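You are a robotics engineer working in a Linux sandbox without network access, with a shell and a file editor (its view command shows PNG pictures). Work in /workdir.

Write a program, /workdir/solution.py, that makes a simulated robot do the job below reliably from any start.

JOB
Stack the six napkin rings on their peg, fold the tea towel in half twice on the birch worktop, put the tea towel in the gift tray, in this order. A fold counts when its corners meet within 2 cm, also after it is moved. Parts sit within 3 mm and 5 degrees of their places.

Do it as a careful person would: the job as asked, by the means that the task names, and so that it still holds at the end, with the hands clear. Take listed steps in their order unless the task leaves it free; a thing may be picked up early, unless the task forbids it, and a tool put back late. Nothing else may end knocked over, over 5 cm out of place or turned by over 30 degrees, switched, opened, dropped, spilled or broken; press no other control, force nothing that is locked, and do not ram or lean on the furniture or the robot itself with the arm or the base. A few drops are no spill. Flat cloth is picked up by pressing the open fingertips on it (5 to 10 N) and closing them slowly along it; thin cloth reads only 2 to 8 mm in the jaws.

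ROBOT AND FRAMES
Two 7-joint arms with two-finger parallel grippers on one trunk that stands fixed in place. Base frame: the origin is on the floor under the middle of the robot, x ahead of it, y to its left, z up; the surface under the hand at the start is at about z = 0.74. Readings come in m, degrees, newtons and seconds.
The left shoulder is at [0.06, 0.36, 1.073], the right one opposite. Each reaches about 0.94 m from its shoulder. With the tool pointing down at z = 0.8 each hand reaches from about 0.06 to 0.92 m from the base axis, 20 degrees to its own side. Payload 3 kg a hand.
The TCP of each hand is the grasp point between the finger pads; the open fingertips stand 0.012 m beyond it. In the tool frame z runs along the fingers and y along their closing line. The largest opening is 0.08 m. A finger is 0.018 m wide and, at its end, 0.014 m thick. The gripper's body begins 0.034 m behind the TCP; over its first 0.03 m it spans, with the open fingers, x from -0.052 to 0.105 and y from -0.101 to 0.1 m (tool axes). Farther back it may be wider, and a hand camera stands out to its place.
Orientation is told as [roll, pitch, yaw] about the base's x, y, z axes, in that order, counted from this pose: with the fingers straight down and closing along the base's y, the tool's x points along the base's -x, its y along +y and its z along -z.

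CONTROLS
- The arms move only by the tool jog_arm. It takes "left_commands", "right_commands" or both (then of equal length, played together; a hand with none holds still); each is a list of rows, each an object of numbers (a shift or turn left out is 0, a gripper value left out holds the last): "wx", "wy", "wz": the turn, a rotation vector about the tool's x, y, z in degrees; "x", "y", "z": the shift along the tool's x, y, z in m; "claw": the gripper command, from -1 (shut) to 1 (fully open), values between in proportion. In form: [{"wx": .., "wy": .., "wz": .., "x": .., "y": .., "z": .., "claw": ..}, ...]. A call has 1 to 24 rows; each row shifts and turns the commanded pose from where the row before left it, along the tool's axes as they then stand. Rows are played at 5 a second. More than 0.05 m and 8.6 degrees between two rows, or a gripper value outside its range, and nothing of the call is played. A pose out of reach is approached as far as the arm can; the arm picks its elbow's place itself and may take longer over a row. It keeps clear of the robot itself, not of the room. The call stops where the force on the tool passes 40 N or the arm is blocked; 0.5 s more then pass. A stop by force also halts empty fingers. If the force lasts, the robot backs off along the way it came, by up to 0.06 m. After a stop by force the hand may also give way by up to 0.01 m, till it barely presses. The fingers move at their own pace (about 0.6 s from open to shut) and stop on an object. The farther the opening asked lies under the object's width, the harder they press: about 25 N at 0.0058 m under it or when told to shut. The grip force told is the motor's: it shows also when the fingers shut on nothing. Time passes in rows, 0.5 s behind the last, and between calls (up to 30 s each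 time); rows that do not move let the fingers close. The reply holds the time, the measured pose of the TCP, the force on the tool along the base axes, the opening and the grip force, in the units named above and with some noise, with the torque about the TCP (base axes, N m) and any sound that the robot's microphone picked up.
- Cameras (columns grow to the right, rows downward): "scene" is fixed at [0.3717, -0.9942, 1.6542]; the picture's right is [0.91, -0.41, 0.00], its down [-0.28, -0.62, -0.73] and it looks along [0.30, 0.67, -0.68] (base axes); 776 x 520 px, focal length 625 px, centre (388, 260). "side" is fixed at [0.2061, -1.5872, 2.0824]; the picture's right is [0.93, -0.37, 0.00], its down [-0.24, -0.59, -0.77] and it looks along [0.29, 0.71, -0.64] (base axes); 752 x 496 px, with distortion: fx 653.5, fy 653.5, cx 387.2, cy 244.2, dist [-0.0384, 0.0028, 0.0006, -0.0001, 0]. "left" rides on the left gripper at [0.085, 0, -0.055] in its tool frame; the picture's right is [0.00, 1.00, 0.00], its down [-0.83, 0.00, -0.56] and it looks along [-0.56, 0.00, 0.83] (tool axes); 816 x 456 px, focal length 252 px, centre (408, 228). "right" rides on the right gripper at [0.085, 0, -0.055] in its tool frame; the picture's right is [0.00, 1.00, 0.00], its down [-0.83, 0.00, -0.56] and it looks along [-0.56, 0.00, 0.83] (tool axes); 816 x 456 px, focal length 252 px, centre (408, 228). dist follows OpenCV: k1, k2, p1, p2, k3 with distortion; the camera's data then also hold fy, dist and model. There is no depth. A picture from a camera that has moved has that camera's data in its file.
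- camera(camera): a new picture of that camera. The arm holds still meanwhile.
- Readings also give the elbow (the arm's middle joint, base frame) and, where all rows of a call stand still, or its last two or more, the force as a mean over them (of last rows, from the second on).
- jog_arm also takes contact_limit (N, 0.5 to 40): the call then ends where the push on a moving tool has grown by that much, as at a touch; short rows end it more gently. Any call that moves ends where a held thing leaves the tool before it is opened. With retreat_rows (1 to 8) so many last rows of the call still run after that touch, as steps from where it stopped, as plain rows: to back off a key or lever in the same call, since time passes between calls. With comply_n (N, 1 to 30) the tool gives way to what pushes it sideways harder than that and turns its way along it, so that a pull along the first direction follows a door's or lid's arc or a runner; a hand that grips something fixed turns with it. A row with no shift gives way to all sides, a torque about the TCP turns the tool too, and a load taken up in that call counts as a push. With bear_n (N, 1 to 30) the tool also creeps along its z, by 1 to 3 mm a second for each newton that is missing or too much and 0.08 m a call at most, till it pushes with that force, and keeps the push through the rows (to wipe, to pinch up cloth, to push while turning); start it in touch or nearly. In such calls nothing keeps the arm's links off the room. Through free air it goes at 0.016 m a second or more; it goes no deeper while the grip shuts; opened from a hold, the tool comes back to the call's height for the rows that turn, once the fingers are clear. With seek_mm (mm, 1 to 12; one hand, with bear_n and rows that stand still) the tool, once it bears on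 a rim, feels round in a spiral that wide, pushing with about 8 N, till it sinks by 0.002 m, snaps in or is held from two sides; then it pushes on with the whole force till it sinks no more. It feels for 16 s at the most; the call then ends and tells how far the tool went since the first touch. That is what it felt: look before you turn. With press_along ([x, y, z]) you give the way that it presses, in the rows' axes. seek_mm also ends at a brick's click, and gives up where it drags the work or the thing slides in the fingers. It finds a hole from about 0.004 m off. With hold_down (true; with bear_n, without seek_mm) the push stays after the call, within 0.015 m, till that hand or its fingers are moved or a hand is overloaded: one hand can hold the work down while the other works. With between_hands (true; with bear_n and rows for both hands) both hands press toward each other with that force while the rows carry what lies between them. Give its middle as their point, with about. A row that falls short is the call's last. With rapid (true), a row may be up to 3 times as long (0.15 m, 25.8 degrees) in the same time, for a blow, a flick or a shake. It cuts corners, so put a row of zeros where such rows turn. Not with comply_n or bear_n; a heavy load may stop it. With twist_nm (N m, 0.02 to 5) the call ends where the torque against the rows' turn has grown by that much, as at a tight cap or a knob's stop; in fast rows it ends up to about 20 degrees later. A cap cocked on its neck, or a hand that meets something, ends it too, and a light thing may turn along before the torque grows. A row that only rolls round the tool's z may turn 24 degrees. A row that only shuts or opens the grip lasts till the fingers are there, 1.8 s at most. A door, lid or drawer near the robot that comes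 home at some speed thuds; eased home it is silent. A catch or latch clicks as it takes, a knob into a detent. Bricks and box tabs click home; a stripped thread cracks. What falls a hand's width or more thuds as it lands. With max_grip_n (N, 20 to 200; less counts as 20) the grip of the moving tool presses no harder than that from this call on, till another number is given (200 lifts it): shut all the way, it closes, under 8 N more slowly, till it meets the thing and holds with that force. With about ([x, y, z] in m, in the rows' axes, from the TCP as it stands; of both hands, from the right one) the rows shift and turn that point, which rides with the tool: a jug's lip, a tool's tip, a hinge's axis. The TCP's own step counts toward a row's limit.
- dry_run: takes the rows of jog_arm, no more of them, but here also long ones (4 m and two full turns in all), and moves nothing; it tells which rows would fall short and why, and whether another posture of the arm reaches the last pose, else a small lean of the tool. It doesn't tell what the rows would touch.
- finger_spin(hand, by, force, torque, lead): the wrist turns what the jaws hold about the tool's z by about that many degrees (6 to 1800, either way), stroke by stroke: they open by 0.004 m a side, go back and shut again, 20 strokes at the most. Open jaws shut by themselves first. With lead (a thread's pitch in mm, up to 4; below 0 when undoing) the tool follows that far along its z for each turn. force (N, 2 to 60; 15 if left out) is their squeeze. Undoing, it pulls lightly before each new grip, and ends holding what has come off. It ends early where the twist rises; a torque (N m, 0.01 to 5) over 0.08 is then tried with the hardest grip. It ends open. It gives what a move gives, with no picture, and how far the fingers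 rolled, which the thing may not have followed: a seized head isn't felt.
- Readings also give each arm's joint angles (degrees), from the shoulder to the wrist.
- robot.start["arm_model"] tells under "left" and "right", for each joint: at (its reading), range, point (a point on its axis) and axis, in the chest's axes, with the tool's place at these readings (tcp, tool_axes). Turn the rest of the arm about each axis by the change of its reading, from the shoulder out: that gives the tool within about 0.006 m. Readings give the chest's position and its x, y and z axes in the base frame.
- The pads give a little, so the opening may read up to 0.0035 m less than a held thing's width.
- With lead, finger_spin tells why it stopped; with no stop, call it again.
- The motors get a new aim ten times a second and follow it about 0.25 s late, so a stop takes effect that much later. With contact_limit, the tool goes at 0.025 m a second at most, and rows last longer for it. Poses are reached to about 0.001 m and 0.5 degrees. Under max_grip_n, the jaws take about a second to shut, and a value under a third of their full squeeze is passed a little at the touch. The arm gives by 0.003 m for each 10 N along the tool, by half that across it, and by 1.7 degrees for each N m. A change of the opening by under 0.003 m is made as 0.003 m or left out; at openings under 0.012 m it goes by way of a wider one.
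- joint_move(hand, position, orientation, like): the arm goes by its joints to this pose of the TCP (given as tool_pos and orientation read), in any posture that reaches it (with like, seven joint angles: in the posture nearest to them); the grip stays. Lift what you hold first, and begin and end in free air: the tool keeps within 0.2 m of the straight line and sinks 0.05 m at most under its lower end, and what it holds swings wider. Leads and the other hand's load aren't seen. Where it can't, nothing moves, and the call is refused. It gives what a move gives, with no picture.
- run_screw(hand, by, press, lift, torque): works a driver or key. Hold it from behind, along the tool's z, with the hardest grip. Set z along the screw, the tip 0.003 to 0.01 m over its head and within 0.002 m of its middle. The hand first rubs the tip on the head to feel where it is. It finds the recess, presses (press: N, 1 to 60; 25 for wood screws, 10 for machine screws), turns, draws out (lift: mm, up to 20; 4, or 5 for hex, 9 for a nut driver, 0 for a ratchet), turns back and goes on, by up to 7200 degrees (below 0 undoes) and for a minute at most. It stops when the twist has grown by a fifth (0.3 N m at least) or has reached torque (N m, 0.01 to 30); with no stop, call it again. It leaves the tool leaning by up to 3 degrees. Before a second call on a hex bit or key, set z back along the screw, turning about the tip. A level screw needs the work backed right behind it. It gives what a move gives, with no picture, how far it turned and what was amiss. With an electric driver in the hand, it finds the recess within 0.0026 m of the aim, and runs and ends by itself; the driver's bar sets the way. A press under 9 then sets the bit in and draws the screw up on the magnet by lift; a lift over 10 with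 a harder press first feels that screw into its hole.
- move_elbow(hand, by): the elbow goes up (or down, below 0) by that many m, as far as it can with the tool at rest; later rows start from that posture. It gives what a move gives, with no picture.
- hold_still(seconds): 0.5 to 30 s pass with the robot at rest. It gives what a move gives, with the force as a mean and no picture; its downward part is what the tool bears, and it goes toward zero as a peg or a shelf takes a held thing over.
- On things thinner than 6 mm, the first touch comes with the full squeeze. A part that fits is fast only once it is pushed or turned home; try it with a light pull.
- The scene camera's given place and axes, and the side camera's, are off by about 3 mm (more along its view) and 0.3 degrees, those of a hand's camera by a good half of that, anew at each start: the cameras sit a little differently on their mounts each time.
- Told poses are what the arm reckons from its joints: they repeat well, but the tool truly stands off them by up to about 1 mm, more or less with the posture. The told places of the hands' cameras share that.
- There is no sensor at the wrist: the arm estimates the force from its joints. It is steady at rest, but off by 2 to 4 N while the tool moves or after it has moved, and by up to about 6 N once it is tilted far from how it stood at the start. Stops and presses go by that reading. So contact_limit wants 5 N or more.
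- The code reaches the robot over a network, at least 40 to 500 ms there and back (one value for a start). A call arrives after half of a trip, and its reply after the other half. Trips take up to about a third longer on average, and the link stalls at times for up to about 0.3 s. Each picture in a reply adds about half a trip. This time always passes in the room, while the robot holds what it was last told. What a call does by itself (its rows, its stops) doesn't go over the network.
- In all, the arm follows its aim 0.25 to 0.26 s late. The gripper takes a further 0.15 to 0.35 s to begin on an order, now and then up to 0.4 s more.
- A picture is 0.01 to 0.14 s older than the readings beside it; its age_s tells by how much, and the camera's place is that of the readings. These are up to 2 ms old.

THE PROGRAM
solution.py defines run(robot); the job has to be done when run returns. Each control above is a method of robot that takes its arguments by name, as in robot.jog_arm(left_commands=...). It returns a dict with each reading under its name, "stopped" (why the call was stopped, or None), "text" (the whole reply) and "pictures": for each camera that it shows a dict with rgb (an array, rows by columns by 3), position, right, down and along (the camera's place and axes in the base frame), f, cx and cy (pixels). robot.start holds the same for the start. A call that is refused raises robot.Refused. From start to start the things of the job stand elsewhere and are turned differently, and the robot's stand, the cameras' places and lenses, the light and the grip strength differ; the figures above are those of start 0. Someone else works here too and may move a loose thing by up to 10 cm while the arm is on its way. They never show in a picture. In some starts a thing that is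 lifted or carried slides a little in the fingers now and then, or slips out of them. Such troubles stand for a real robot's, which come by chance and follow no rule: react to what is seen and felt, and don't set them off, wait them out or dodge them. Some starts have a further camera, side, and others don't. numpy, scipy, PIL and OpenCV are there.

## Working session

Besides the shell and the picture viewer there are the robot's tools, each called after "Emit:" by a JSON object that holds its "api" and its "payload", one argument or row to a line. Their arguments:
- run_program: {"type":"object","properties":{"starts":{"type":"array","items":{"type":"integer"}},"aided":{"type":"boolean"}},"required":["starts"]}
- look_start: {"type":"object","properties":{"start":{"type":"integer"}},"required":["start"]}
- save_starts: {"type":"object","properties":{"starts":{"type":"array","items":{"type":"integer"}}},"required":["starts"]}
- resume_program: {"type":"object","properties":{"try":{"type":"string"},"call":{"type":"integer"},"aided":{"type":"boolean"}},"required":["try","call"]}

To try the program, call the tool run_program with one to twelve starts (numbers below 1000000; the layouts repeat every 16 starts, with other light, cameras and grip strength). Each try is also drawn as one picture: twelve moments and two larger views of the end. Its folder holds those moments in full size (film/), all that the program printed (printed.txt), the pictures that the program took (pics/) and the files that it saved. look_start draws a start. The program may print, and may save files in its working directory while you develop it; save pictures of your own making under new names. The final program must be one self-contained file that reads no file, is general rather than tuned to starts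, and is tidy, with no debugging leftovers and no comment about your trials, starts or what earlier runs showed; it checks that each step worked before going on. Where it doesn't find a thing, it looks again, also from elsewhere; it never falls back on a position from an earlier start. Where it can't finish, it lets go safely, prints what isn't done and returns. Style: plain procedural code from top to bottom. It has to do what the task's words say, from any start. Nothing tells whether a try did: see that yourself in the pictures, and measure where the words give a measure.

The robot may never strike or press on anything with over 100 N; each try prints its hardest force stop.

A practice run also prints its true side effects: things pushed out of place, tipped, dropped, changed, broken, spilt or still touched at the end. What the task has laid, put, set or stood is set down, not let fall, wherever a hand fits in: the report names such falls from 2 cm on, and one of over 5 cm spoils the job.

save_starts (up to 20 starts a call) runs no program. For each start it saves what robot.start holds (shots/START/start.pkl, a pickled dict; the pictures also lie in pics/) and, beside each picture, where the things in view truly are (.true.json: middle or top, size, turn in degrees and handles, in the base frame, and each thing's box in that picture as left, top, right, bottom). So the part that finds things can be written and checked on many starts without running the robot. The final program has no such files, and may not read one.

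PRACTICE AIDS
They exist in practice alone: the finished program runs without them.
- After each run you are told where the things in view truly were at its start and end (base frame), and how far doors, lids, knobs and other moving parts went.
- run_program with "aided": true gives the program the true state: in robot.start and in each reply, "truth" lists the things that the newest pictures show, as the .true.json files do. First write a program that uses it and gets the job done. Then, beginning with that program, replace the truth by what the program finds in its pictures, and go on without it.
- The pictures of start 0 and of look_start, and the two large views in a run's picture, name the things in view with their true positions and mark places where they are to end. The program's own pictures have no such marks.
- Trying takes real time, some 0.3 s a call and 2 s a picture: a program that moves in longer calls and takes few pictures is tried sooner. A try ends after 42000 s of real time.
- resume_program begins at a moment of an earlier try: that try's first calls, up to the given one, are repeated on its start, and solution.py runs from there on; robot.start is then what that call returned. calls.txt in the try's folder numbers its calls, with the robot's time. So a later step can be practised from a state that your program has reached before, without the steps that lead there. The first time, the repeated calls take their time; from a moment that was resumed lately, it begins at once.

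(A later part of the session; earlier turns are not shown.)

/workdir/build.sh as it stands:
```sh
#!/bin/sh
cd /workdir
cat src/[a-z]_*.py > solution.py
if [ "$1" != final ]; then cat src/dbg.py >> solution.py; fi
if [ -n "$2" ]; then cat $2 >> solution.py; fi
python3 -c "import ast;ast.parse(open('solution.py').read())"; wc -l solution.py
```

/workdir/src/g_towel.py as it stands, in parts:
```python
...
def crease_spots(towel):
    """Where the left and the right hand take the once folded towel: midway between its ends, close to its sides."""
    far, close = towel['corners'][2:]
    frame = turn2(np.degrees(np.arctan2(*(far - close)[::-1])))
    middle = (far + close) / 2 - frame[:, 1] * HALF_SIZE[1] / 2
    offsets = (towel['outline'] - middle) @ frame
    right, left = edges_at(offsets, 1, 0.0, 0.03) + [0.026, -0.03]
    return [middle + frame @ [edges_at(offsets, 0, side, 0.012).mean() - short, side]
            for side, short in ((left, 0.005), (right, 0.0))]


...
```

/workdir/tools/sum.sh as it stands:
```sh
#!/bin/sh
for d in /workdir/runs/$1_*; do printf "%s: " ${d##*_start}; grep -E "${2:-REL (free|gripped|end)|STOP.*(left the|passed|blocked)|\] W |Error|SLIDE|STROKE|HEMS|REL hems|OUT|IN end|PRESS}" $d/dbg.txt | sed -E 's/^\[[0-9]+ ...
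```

```bash
cd /workdir; cat src/f_cloth.py; cat src/d_motion.py
```

```text
# ---------------------------------------------------------------- seeing and handling cloth

LOOK_HEIGHT, HOVER_HEIGHT, CLEAR_HEIGHT, TOUCH_HEIGHT = 1.08, TOP + 0.12, TOP + 0.05, TOP + 0.018
HALF_SIZE, PACKET_SIZE = TOWEL_SIZE * [1, 0.5], TOWEL_SIZE * 0.5


def abreast(middle, half_gap, angle, yaws, leans=(0.0, 0.0)):
    """Poses of both hands either side of a point; at angle zero the left hand is on the left, and they lean toward x."""
    ahead, aside = turn2(angle).T
    return {hand: pose(middle + side * half_gap * with_height(aside, 0.0), angle + yaw, lean * ahead)
            for hand, side, yaw, lean in zip(HANDS, (1, -1), yaws, leans)}


def look_down(cell, centre):
    """Views from both hands, side by side over a place."""
    rise(cell, HANDS, TRAVEL_HEIGHT)
    straighten(cell)
    middle = with_height(np.clip(centre - [0.085, 0], [0.42, -0.12], [0.66, 0.14]), LOOK_HEIGHT)
    goal = abreast(middle, 0.15, 0.0, (0.0, 0.0))
    parted = {hand: at_height(hand_pose(cell, hand), LOOK_HEIGHT) for hand in HANDS}
    gap = max(0.3 - (parted['left'][1] - parted['right'][1]), 0.0)
    parted['left'][1] += gap / 2
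    parted['right'][1] -= gap / 2
    travel(cell, {hand: [parted[hand], goal[hand]] for hand in HANDS}, width=0.08)
    return [look(cell, hand) for hand in HANDS]


def see_cloth(cell, near, size, tolerance, heading=0.0):
    """The towel, expected at that size near a place; looks from elsewhere if its corners do not fit the size."""
    found = []
    for shift in ((0.0, 0.0), (0.0, 0.03), (-0.04, -0.04), (0.04, 0.0)):
        cloth = find_cloth(look_down(cell, near + shift), cell['board'], size, heading)
        if cloth is None:
            continue
        if cloth['miss'] < tolerance and np.linalg.norm(cloth['centre'] - near) < 0.08:
            return cloth
        found.append(cloth)
        near = cloth['centre']
    if not found:
        raise GiveUp('the towel was not found lying flat at %d x %d cm' % tuple(100 * size))
    return min(found, key=lambda cloth: cloth['miss'])


def see_tray(cell):
    rise(cell, ['right'], TRAVEL_HEIGHT)
    views = []
    for place in ((0.45, -0.38), (0.55, -0.45), (0.42, -0.25)):
        travel(cell, {'right': [pose((*place, LOOK_HEIGHT))]}, width=0.08)
        views.append(look(cell, 'right'))
        cell['tray'] = find_tray(views)
        if cell['tray']:
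            return
    raise GiveUp('the gift tray was not found')


def free_stretch(cell):
    """The y of the tray's left edge and of the board's right edge, between which the worktop is free."""
    return rectangle_corners(*cell['tray'], TRAY_SIZE)[:, 1].max(), cell['board'][:, 1].min()


def hover(cell, places, width, cloth):
    """Bring hands from high up to just above their places; returns whether the cloth still lies as it was seen."""
    paths = {}
    for hand, place in places.items():
        now = hand_pose(cell, hand)
        paths[hand] = [np.array([place[0], now[1], now[2] - 0.04, *place[3:]]), at_height(place, HOVER_HEIGHT)]
    travel(cell, paths, width=width)
    return bare_share([look(cell, hand) for hand in places], cloth['corners']) < 0.04


def press(cell, places, force):
    """Set the fingertips on the cloth and bear on it; returns whether they got down to it."""
    travel(cell, {hand: [at_height(place, CLEAR_HEIGHT)] for hand, place in places.items()}, step=0.03)
    move(cell, {hand: [at_height(place, TOUCH_HEIGHT)] for hand, place in places.items()}, step=0.01, contact_limit=12)
    play(cell, {hand: [{}] * 6 for hand in places}, bear_n=force)
    return all(hand_pose(cell, hand)[2] < TOP + 0.026 for hand in places)


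def slide(cell, cloth, starts, ends, width=0.08, force=5, step=0.01):
    """Draw the cloth along under the fingertips; returns whether it was there to be drawn."""
    there = hover(cell, starts, width, cloth) and press(cell, starts, force)
    if there:
        move(cell, {hand: [at_height(end, hand_pose(cell, hand)[2])] for hand, end in ends.items()}, step=step, bear_n=force)
    rise(cell, ends, HOVER_HEIGHT)
    return there


def holds_cloth(cell, hands):
    return all(0.001 < opening(cell, hand) < 0.014 for hand in hands)


def pinch(cell, hands, force, drift):
    """Close the fingers slowly along the cloth; a drift of 1 or -1 keeps one of them on its spot."""
    for _ in range(4):
        rows = []
        for gap in np.arange(max(opening(cell, hand) for hand in hands) - 0.006, 0.007 if drift else 0.011, -0.006):
            rows += [{'y': 0.003 * drift}] * abs(drift) + [{'claw': claw_for(gap)}]
        if not play(cell, {hand: rows + [{'claw': -1.0}, {}] for hand in hands}, bear_n=force):
            break
    return holds_cloth(cell, hands)


def smooth_out(cell, hands, width, force, drift):
    """Undo a pinch: open the fingers slowly along the cloth."""
    rows = [{}] * 5
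    for gap in np.arange(width, 0.012, -0.008)[::-1]:
        rows += [{'y': -0.004 * drift}] * abs(drift) + [{'claw': claw_for(gap)}]
    play(cell, {hand: rows for hand in hands}, bear_n=force)


def take_pleat(cell, cloth, places, width, force, drift=0):
    """Gather a pleat in each hand; if that fails, smooth it out again and return False."""
    if not (hover(cell, places, width, cloth) and press(cell, places, force)):
        return False
    if pinch(cell, places, force, drift):
        return True
    smooth_out(cell, places, width, 6, drift)
    return False


def draw(cell, paths, step=0.04):
    """Move hands that hold the towel through their poses, going on after a stop; returns whether they still hold it."""
    for _ in range(3):
        if move(cell, paths, step=step) or not holds_cloth(cell, paths):
            return holds_cloth(cell, paths)
        hand, path = next(iter(paths.items()))
        reached = np.linalg.norm(np.array(path)[:, :3] - hand_pose(cell, hand)[:3], axis=1).argmin()
        paths = {hand: path[reached:] for hand, path in paths.items()}
    raise GiveUp('the towel cannot be carried to its place (%s)' % cell['now']['stopped'])


def carry(cell, stations, half_gap, yaws, step):
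    """Move both hands as if joined by a bar, through stations (x, y, z, angle, left lean, right lean)."""
    stations = np.array(stations, float)
    way = []
    for begin, end in zip(stations[:-1], stations[1:]):
        length = np.linalg.norm((end - begin) * [1, 1, 1, np.radians(1.5 * half_gap), 0.002, 0.002])
        way += [abreast(one[:3], half_gap, one[3], yaws, one[4:]) for one in np.linspace(begin, end, int(length / step) + 2)[1:]]
    if not draw(cell, {hand: [poses[hand] for poses in way] for hand in HANDS}):
        raise GiveUp('the towel slipped out of the fingers')


def release_crease(cell, width, onward):
    """Open the fingers and take them off the crease in the direction of laying."""
    set_opening(cell, HANDS, width)
    beyond = {hand: hand_pose(cell, hand) + pose(onward) for hand in HANDS}
    move(cell, {hand: [place, at_height(place, TOP + 0.06)] for hand, place in beyond.items()}, step=0.012)


# ---------------------------------------------------------------- moving and looking

HANDS = ('left', 'right')
UPRIGHT_PLACE = [0.6, 0.3, 1.0]
UPRIGHT_JOINTS = [3.0, 3.0, 3.0, 124.0, 0.0, 53.0, 6.0]     # the left arm at that place, with its elbow up
ELBOW_RADIUS = 0.112


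def hand_pose(cell, hand):
    now = cell['now']
    turn = Rotation.from_euler('xyz', now[hand + '_orientation'], degrees=True)
    return pose_of(now[hand + '_tool_pos'], turn.as_matrix() @ FINGERS_DOWN)


def opening(cell, hand):
    return cell['now'][hand + '_width']


def claw_for(width):
    return float(np.clip(width / 0.04 - 1, -1, 1))


def left_arm(start, joints):
    """The left arm at some joint angles: its joints as points and axes, and its tool's place and axes."""
    model = start['arm_model']['left']
    turn, shift, points, axes = np.eye(3), np.array(start['chest position']), [], []
    for change, point, axis in zip(np.radians(joints - model['at']), np.array(model['point']), np.array(model['axis'])):
        points.append(turn @ point + shift)
        axes.append(turn @ axis)
        own = cv2.Rodrigues(change * axis)[0]
        turn, shift = turn @ own, shift + turn @ (point - own @ point)
    return np.array(points), np.array(axes), turn @ model['tcp'] + shift, turn @ np.transpose(model['tool_axes'])


def foresee(cell, path):
    """The least room that the left arm would have along a path: from the wall, and from its joints' ends in degrees.

    Like the arm itself, this follows the path with the least motion of the joints.
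    """
    start, joints = cell['robot'].start, np.array(cell['now']['left_joint angles'])
    low, high = np.transpose(start['arm_model']['left']['range'])
    way = [hand_pose(cell, 'left'), *path]
    wall_room = joint_room = np.inf
    for begin, end in zip(way[:-1], way[1:]):
        change = np.linalg.norm((end - begin).reshape(2, 3), axis=1) / [0.012, 3.0]
        for goal in [*np.linspace(begin, end, int(change.max()) + 2)[1:], end]:
            points, axes, place, tool = left_arm(start, joints)
            error = [*(goal[:3] - place), *cv2.Rodrigues(axes_of(goal) @ tool.T)[0].ravel()]
            effects = np.hstack([np.cross(axes, place - points), axes])
            joints = joints + np.degrees(effects @ np.linalg.solve(effects.T @ effects + 1e-5 * np.eye(6), error))
            wall_room = min(wall_room, cell['wall'] - max(points[3, 1] + ELBOW_RADIUS, points[4, 1] + 0.085))
            joint_room = min(joint_room, *(joints - low), *(high - joints))
    return wall_room, joint_room


def row_between(a, b):
    """The row that takes a hand from one pose to the next."""
    axes = axes_of(a)
    shift = (b[:3] - a[:3]) @ axes
    turn = Rotation.from_matrix(axes.T @ axes_of(b)).as_rotvec(degrees=True)
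    return dict(zip(('x', 'y', 'z', 'wx', 'wy', 'wz'), map(float, [*shift, *turn])))


def play(cell, rows, **limits):
    """Play rows for one hand or both; returns why they were stopped, or None."""
    for first in range(0, len(next(iter(rows.values()))), 24):
        part = {hand + '_commands': own[first:first + 24] for hand, own in rows.items()}
        cell['now'] = cell['robot'].jog_arm(**part, **limits)
        if cell['now']['stopped']:
            return cell['now']['stopped']
    return None


def nears_wall(cell, path, room):
    """Whether a path would bring the left arm closer to the wall than that, and closer than it is."""
    return foresee(cell, path)[0] < min(foresee(cell, [hand_pose(cell, 'left')])[0] - 0.001, room)


def play_by_wall(cell, rows, left_poses, **limits):
    """Play rows one at a time, raising the left elbow again whenever it has swung toward the wall."""
    for index, goal in enumerate(left_poses):
        if nears_wall(cell, [goal], 0.03):
            cell['now'] = cell['robot'].move_elbow(hand='left', by=0.05)
        if nears_wall(cell, [goal], 0.0):
            return 'the wall is in the way'
        stopped = play(cell, {hand: own[index:index + 1] for hand, own in rows.items()}, **limits)
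        if stopped:
            return stopped
    return None


def move(cell, paths, step=0.04, width=None, **limits):
    """Move one hand or both through lists of poses of equal length; returns whether they arrived."""
    ways = np.array([[hand_pose(cell, hand), *path] for hand, path in paths.items()]).swapaxes(0, 1)
    stations = [ways[0]]
    for begin, end in zip(ways[:-1], ways[1:]):
        change = np.linalg.norm((end - begin).reshape(-1, 2, 3), axis=2) / [step, 8.0]
        stations += list(np.linspace(begin, end, int(change.max()) + 2)[1:])
    poses = dict(zip(paths, np.swapaxes(stations, 0, 1)))
    rows = {hand: [row_between(a, b) for a, b in zip(own[:-1], own[1:])] for hand, own in poses.items()}
    if width is not None:
        for own in rows.values():
            own[0]['claw'] = claw_for(width)
    if 'left' in paths and nears_wall(cell, paths['left'], 0.015):
        stopped = play_by_wall(cell, rows, poses['left'][1:], **limits)
    else:
        stopped = play(cell, rows, **limits)
    return not stopped and all(np.linalg.norm(hand_pose(cell, hand)[:3] - path[-1][:3]) < 0.008
                               for hand, path in paths.items())


def travel(cell, paths, **options):
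    """A move through free air that has to arrive."""
    if not move(cell, paths, **options):
        if not move(cell, {hand: path[-1:] for hand, path in paths.items()}, **options):
            raise GiveUp('a hand cannot get to its place (%s)' % cell['now']['stopped'])


def set_opening(cell, hands, width):
    return play(cell, {hand: [{'claw': claw_for(width)}] for hand in hands})


def look(cell, hand):
    """A new view from a hand's camera, whose place is corrected by where it sees its own open fingers."""
    picture = cell['robot'].camera(camera=hand)['pictures'][hand]
    errors = cell['mount'][hand]
    if opening(cell, hand) > 0.0795:
        error = mount_error(picture)
        errors += [] if error is None else [error]
    view = make_view(picture, opening(cell, hand))
    if errors:
        view['position'] = view['position'] + np.median(errors, axis=0) @ [view['right'], view['down'], view['along']]
    return view


def rise(cell, hands, height):
    """Draw hands back along their fingers until they are at least that high."""
    poses = {hand: hand_pose(cell, hand) for hand in hands}
    paths = {hand: [backed_off(now, (height - now[2]) / -axes_of(now)[2, 2])]
             for hand, now in poses.items() if now[2] < height - 0.005}
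    if paths:
        travel(cell, paths)


def straighten(cell):
    """Bring the left elbow upright again if it has wandered aside, from where it would swing toward the wall."""
    joints = cell['now']['left_joint angles']
    if abs(joints[0] - joints[2]) > 25:
        rise(cell, ['left'], UPRIGHT_PLACE[2])
        cell['now'] = cell['robot'].joint_move(hand='left', position=UPRIGHT_PLACE, orientation=[0.0, 0.0, 0.0],
                                               like=UPRIGHT_JOINTS)
```

```bash
cd /workdir; tools/sum.sh 059; python3 tools/stages.py 052 053 059 | tail -60
```

```text
1472: free [-4 -5 4 5] [2 2 -2 -1] max 11|SLIDE [-64 -148] -6 0.0|gripped [-3 -7 4 6] [4 -1 -3 0] max 13|W 5.6|OUT [102 138]|SLIDE [-6 9] -10 -0.0|HEMS [-96 111 120] [-99 -125] [92 120]|hems [-5 -5 5 4] [5 -1 -5 0] max 14|STROKE [-61 87] 12 3|HEMS [-98 119 123] [-101 -122] [91 124]|hems [-5 -5 6 4] [1 1 -2 1] max 12|end [-5 -5 6 4] [1 1 -2 1] max 12|IN end y [120 120 116 119] z [5 9 8 7]|
1474: free [-4 -5 4 5] [-2 4 3 -6] max 15|SLIDE [-113 -229] -5 0.0|gripped [-3 -7 4 6] [-1 2 4 -4] max 15|W 7.1|OUT [108 130]|HEMS [-81 101 109] [-84 -129] [108 111]|hems [-2 -8 4 7] [-1 1 4 -4] max 16|end [-2 -8 4 7] [-1 1 4 -4] max 16|IN end y [100 102 106 98] z [5 10 8 6]|
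1475: free [-5 -6 4 6] [2 2 0 -3] max 13|SLIDE [-4 -177] -12 0.0|gripped [-4 -8 5 8] [3 -1 0 -1] max 16|PRESS failed [array([ 0.6149 -0.5369  0.7671 -5.4003|W 6.7|OUT [132 124]|HEMS [-60 108 120] [-85 -124] [132 123]|hems [-10 -3 6 7] [6 -4 -4 2] max 19|STROKE [-25 84] 15 3|HEMS [-63 120 124] [-91 -124] [131 125]|hems [-11 -3 5 8] [0 0 0 0] max 19|end [-11 -3 5 8] [0 0 0 0] max 19|IN end y [121 120 120 120] z [5 11 8 6]|
1476: STOP the held thing left the tool; the commanded pos|free [-6 -4 5 6] [1 5 -1 -5] max 14|SLIDE [-86 -134] 3 0.0|gripped [-5 -8 6 7] [3 -3 1 -1] max 15|W 7.8|OUT [103 133]|HEMS [-86 99 109] [-87 -133] [103 114]|hems [-7 -4 6 5] [7 -1 -6 -1] max 19|STROKE [-51 75] 24 3|HEMS [-88 121 123] [-91 -117] [103 124]|hems [-6 -4 6 5] [1 0 -1 0] max 13|end [-6 -4 6 5] [1 0 -1 0] max 13|IN end y [120 120 118 119] z [5 10 7 6]|
1478: free [-8 -5 5 6] [5 -1 -3 0] max 15|SLIDE [-192 -67] 2 0.0|STOP the held thing left the tool; the commanded pos|gripped [-6 -6 5 7] [6 -4 -3 1] max 15|W 7.3|OUT [102 129]|HEMS [-101 91 98] [-103 -127] [91 119]|hems [-4 -12 7 9] [5 0 -5 0] max 21|end [-4 -12 7 9] [5 0 -5 0] max 21|IN end y [96 91 86 91] z [5 10 8 6]|
1479: STOP the held thing left the tool; the commanded pos|free [-4 -4 4 3] [-1 9 5 -12] max 22|SLIDE [-83 -185] -18 0.0|STOP the held thing left the tool; the commanded pos|gripped [-2 -6 4 5] [0 6 5 -11] max 20|W 9.3|OUT [109 116]|HEMS [-88 100 104] [-89 -117] [109 113]|hems [-2 -8 3 7] [-2 11 6 -16] max 31|end [-2 -8 3 7] [-2 11 6 -16] max 31|IN end y [88 102 96 74] z [5 7 5 7]|
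1481: free [-5 -6 4 6] [3 -2 -2 0] max 13|SLIDE [-55 -168] -14 0.0|gripped [-5 -7 5 7] [4 -4 -1 2] max 16|W 7.5|OUT [105 127]|STROKE [11 41] 22 0|HEMS [-82 102 117] [-87 -119] [104 118]|hems [-5 -6 5 6] [5 -7 0 2] max 16|STROKE [-47 78] 21 3|HEMS [-82 101 116] [-87 -120] [105 117]|hems [-5 -6 5 6] [5 -7 0 2] max 16|STROKE [-47 77] 22 3|HEMS [-84 121 126] [-92 -113] [105 126]|hems [-5 -7 5 6] [0 0 -1 0] max 14|end [-5 -7 5 6] [0 0 -1 0] max 14|IN end y [120 121 120 121] z [5 13 12 8]|
1482: free [-4 -5 5 5] [0 1 -1 1] max 10|SLIDE [-101 -82] -10 0.0|STOP the held thing left the tool; the commanded pos|gripped [-3 -7 5 6] [2 -4 0 2] max 14|W 7.0|OUT [101 125]|HEMS [-83 102 114] [-86 -125] [101 115]|hems [-3 -4 4 4] [5 -5 -3 3] max 12|STROKE [-48 78] 21 3|HEMS [-85 119 125] [-92 -116] [100 126]|hems [-4 -4 3 4] [1 1 -1 0] max 9|end [-4 -4 3 4] [1 1 -1 0] max 9|IN end y [120 120 118 119] z [5 12 10 9]|
1483: free [-5 -5 5 7] [1 2 -1 -1] max 13|SLIDE [-108 -194] -1 0.0|gripped [-5 -6 4 7] [1 -1 -1 0] max 14|W 7.5|OUT [100 126]|HEMS [-99 99 116] [-100 -126] [91 123]|hems [-9 1 6 3] [10 -6 -6 2] max 22|STROKE [-64 75] 24 3|HEMS [-102 120 124] [-104 -115] [87 126]|hems [-9 0 6 2] [1 1 -2 1] max 15|end [-9 0 6 2] [1 1 -2 1] max 15|IN end y [120 120 117 120] z [5 11 9 8]|
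1484: free [-5 -5 4 6] [2 1 0 -4] max 13|SLIDE [-74 -74] -12 0.0|STOP the held thing left the tool; the commanded pos|gripped [-4 -7 4 7] [4 -3 -1 0] max 14|W 7.7|OUT [100 136]|STROKE [2 30] 33 0|HEMS [-96 93 98] [-97 -116] [97 121]|hems [-3 -10 6 7] [3 2 -1 -3] max 18|end [-3 -10 6 7] [3 2 -1 -3] max 18|IN end y [93 92 89 86] z [5 10 8 7]|
1485: free [-7 -5 4 6] [-1 5 1 -6] max 16|SLIDE [-130 -160] 4 0.0|gripped [-5 -8 5 8] [0 5 1 -6] max 20|PRESS failed [array([ 0.5455 -0.5202  0.7669  6.    |W 10.0|OUT [104 128]|STROKE [0 51] 12 0|HEMS [-101 93 95] [-103 -120] [104 118]|hems [-5 -6 5 6] [0 8 0 -9] max 21|end [-5 -6 5 6] [0 8 0 -9] max 21|IN end y [81 89 81 72] z [5 10 8 6]|
1486: free [-5 -5 4 5] [2 -1 -2 0] max 11|SLIDE [-93 -228] 1 0.0|STOP the held thing left the tool; the commanded pos|gripped [-6 -4 4 6] [5 -6 -1 2] max 13|W 7.0|OUT [104 128]|HEMS [-83 101 121] [-86 -127] [103 122]|hems [-9 -2 5 6] [11 -7 -4 0] max 21|STROKE [-48 77] 22 3|HEMS [-86 119 123] [-93 -116] [102 124]|hems [-9 -2 5 6] [0 0 -1 0] max 15|end [-9 -2 5 6] [0 0 -1 0] max 15|IN end y [120 120 119 121] z [5 12 8 6]|
1440 LONG   2   1   9 |  7   2  11 |  2   0  12 |  0  -1  12  SIDE  -2  -2 | 14   1 | 19   5 | 10   0  g 7.6 W 6.9 yaw -1 -5 end 16
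1441 LONG  -2   1  10 | -1   3  11 |  0   2  10 |  3   2  10  SIDE   5   5 |  9   7 | 12   8 |  5   5  g 8.7 W 7.8 yaw 0 7 end 14
1443 LONG  -1   1  11 |  3   1  13 |  5   1  13 |  4   0  12  SIDE   0   0 |  9   2 | 14   3 |  6   2  g 6.6 W 5.9 yaw -1 -1 end 15
1444 LONG  -1   1  10 | -2   0  10 |  0  -2  10 |  0  -2  10  SIDE   3   3 | 12   8 | 12   8 | 10   7  g 5.6 W 5.3 yaw 0 9 end 16
1445 LONG   3   2  10 |  4   2  10 |  0   1   8 |  0   1   8  SIDE   1   2 | 11   5 | 22   9 | 17  10  g 8.3 W 7.4 yaw -1 3 end 17
1446 LONG  -2   0  10 |  1   1  11 | -1   0   9 |  0   0  10  SIDE  -3  -4 |  3  -3 |  6  -3 |  4  -4  g 6.7 W 6.7 yaw 2 3 end 13
1447 LONG   1   1  10 | -2   2  10 | -8   0   8 | -5   1   9  SIDE   0  -2 | 15  -1 | 28   5 | 18   4  g 7.4 W 6.3 yaw -1 -1 end 19
1448 LONG  -2   2  11 |  0   3  11 | -3   0   9 | -5  -1   9  SIDE   1   1 |  8   3 | 16   6 | 13   6  g 7.6 W 6.9 yaw -1 2 end 20
1451 LONG   4   0   8 |  2  -1   8 | -1  -3   7 |  0  -2   8  SIDE   0  -4 | 15   1 | 19   7 | 15   6  g 7.1 W 6.8 yaw -1 4 end 16
1454 LONG   1   2   9 | -1   0   9 |  0   0  10 |  2   2  10  SIDE   1   3 |  9  10 |  8  10 |  3   8  g 7.1 W 6.5 yaw -1 9 end 12
1455 LONG  -1   1  10 |  1   2  11 | -4  -2  10 | -7  -1   9  SIDE   2   2 | 10   4 | 17   8 | 16   8  g 8.3 W 7.4 yaw -1 -1 end 19
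1456 LONG  -3   0  10 | -1   1  11 | -1   0  11 | -1   0  11  SIDE   2  -4 |  9  -3 | 20   5 | 18   3  g 8.6 W 8.4 yaw 2 1 end 20
1457 LONG   1   3  10 |  3   3  11 |  0  -1  11 |  3   3  11  SIDE  -2  -2 |  3  -1 | 16   4 |  6   0  g 7.7 W 7.0 yaw 1 6 end 14
1458 LONG   0   1   9 | -4   1   7 | -8  -2   8 | -5  -2   7  SIDE  -4  -6 | 13   4 | 24   9 | 18   8  g 4.8 W 4.8 yaw -1 6 end 19
1461 LONG   2   1   8 |  4   2  10 |  2   1   7 |  2   1   8  SIDE  -4  -3 |  3  -1 |  7  -2 |  6  -1  g 5.7 W 5.7 yaw 0 6 end 11
1463 LONG   1   2  10 | -3   1   9 | -3   2   7 | -3   3   7  SIDE  15  14 | 28  14 | 34  14 | 19   5  g 6.0 W 5.8 yaw 0 -3 end 21
1464 LONG  -2   0  11 |  0   2  12 | -2   0  10 | -2   2  10  SIDE  -2  -5 |  4  -4 |  8  -3 |  5  -3  g 5.6 W 5.6 yaw 0 2 end 14
1465 LONG   1   1  10 |  2   1  11 | -4   0  10 | -2   0  12  SIDE  -3  -4 |  0  -4 | 14  -3 |  3  -4  g 8.7 W 8.3 yaw 3 3 end 19
1466 LONG   0   3  10 |  1   3  11 |  2   2   8 |  2   4   8  SIDE  -7 -11 |  0  -8 |  6  -7 |  5  -9  g 9.0 W 5.9 yaw 0 6 end 14
1467 LONG   0   1   9 | -2  -2  10 | -4  -3   9 | -2  -3   9  SIDE   1   4 | 15  12 | 22  14 | 20  15  g 7.6 W 6.8 yaw -1 5 end 26
1468 LONG   2   1   9 |  5   2  10 |  8   1  12 |  7   1  13  SIDE  -2  -1 |  4  -1 | 14  -1 | 13   0  g 8.3 W 7.2 yaw 0 -1 end 20
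1469 LONG   3   2   9 |  2   2  10 | -2   1   8 | -2   0   8  SIDE  -5  -8 |  2  -6 | 10  -6 | 10  -6  g 7.8 W 7.2 yaw 0 5 end 14
1471 LONG  -1   2  11 |  2   3  10 | -1   2   8 |  1   1   9  SIDE  -7  -5 |  1  -4 |  6  -3 |  3  -4  g 7.2 W 6.8 yaw -1 2 end 11
1472 LONG   1   1   9 |  4   2  10 |  1   0   7 |  1   0   8  SIDE   0   1 |  5   3 |  9   7 |  7   6  g 6.6 W 5.6 yaw 0 10 end 12
1474 LONG   1   1   9 |  4   2  10 |  5   1  11 |  6   3  10  SIDE  -6  -9 | -3  -8 | -1  -7 | -2  -7  g 8.5 W 7.1 yaw 3 -2 end 16
1475 LONG   1   2  10 |  4   3  12 | -7   1  13 | -7   2  13  SIDE   0  -3 |  4  -1 | 26   8 |  9   6  g 7.2 W 6.7 yaw 2 -8 end 19
1476 LONG  -2   1  10 |  3   1  13 | -2  -2  10 | -3  -1  11  SIDE  -4  -4 |  6  -2 | 16   6 |  8   5  g 8.7 W 7.8 yaw 2 3 end 13
1478 LONG  -3   1  12 |  0   2  12 |  7   2  14 |  9   3  15  SIDE   6   3 | 10   4 |  9   7 |  5   5  g 7.8 W 7.3 yaw -1 5 end 21
1479 LONG   0  -1   7 |  4   1   8 |  4   3  10 |  4   4  10  SIDE -10 -17 | -6 -16 | -5 -16 |-13 -22  g 10.1 W 9.3 yaw 2 -2 end 31
1481 LONG   1   2  10 |  2   2  12 |  1   1  11 |  2   1  10  SIDE   5   2 |  8   3 | 16   4 | 13   2  g 8.7 W 7.5 yaw -1 -3 end 14
1482 LONG   1   0   9 |  4   1  10 |  2   1   8 |  1   0   7  SIDE  -1   2 |  6   2 | 13   7 | 10   6  g 7.4 W 7.0 yaw 0 0 end 9
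1483 LONG   0   2  11 |  1   3  11 | -8  -3   8 |-10  -3   8  SIDE  -1   0 |  2   1 | 19   9 | 16   8  g 8.1 W 7.5 yaw -2 5 end 15
1484 LONG   0   2  10 |  3   3  11 |  7   1  13 |  7   1  13  SIDE   1  -4 |  7   1 | 11   5 |  1  -1  g 8.6 W 7.7 yaw 1 7 end 18
1485 LONG  -2   2  11 |  3   3  13 |  2   2  12 |  2   1  11  SIDE  -6  -7 | -5  -7 | -3  -6 | -8  -8  g 11.5 W 10.0 yaw -4 7 end 21
1486 LONG   0   1   9 | -2   2  10 |-11  -1  11 | -9   1  11  SIDE   3   2 | 11   3 | 28   4 | 18   3  g 8.0 W 7.0 yaw 0 0 end 15
mean [[ 0.1  1.2 10.  -0.7 -1.7]
 [ 1.5  1.7 10.7  6.9  0.5]
 [-0.6  0.2 10.  14.1  3.3]
 [-0.2  0.6 10.1  8.8  1.7]]
step sd [[2.5 1.1 1.  4.  2.3]
 [3.7 1.5 1.5 5.3 2.7]
 [1.5 1.1 0.7 4.1 2.1]]
```

```bash
cd /workdir; cp -r src old/src_059; sed -i 's/for side, short in ((left, 0.005), (right, 0.0))\]/for side, short in ((left, 0.005), (right, 0.0015))]/' src/g_towel.py; grep -n "side, short" src/g_towel.py; ./build.sh final; python3 -m pyflakes solution.py 2>&1 | head
```

```text
123:            for side, short in ((left, 0.005), (right, 0.0015))]
1391 solution.py
python3.13: No module named pyflakes
```

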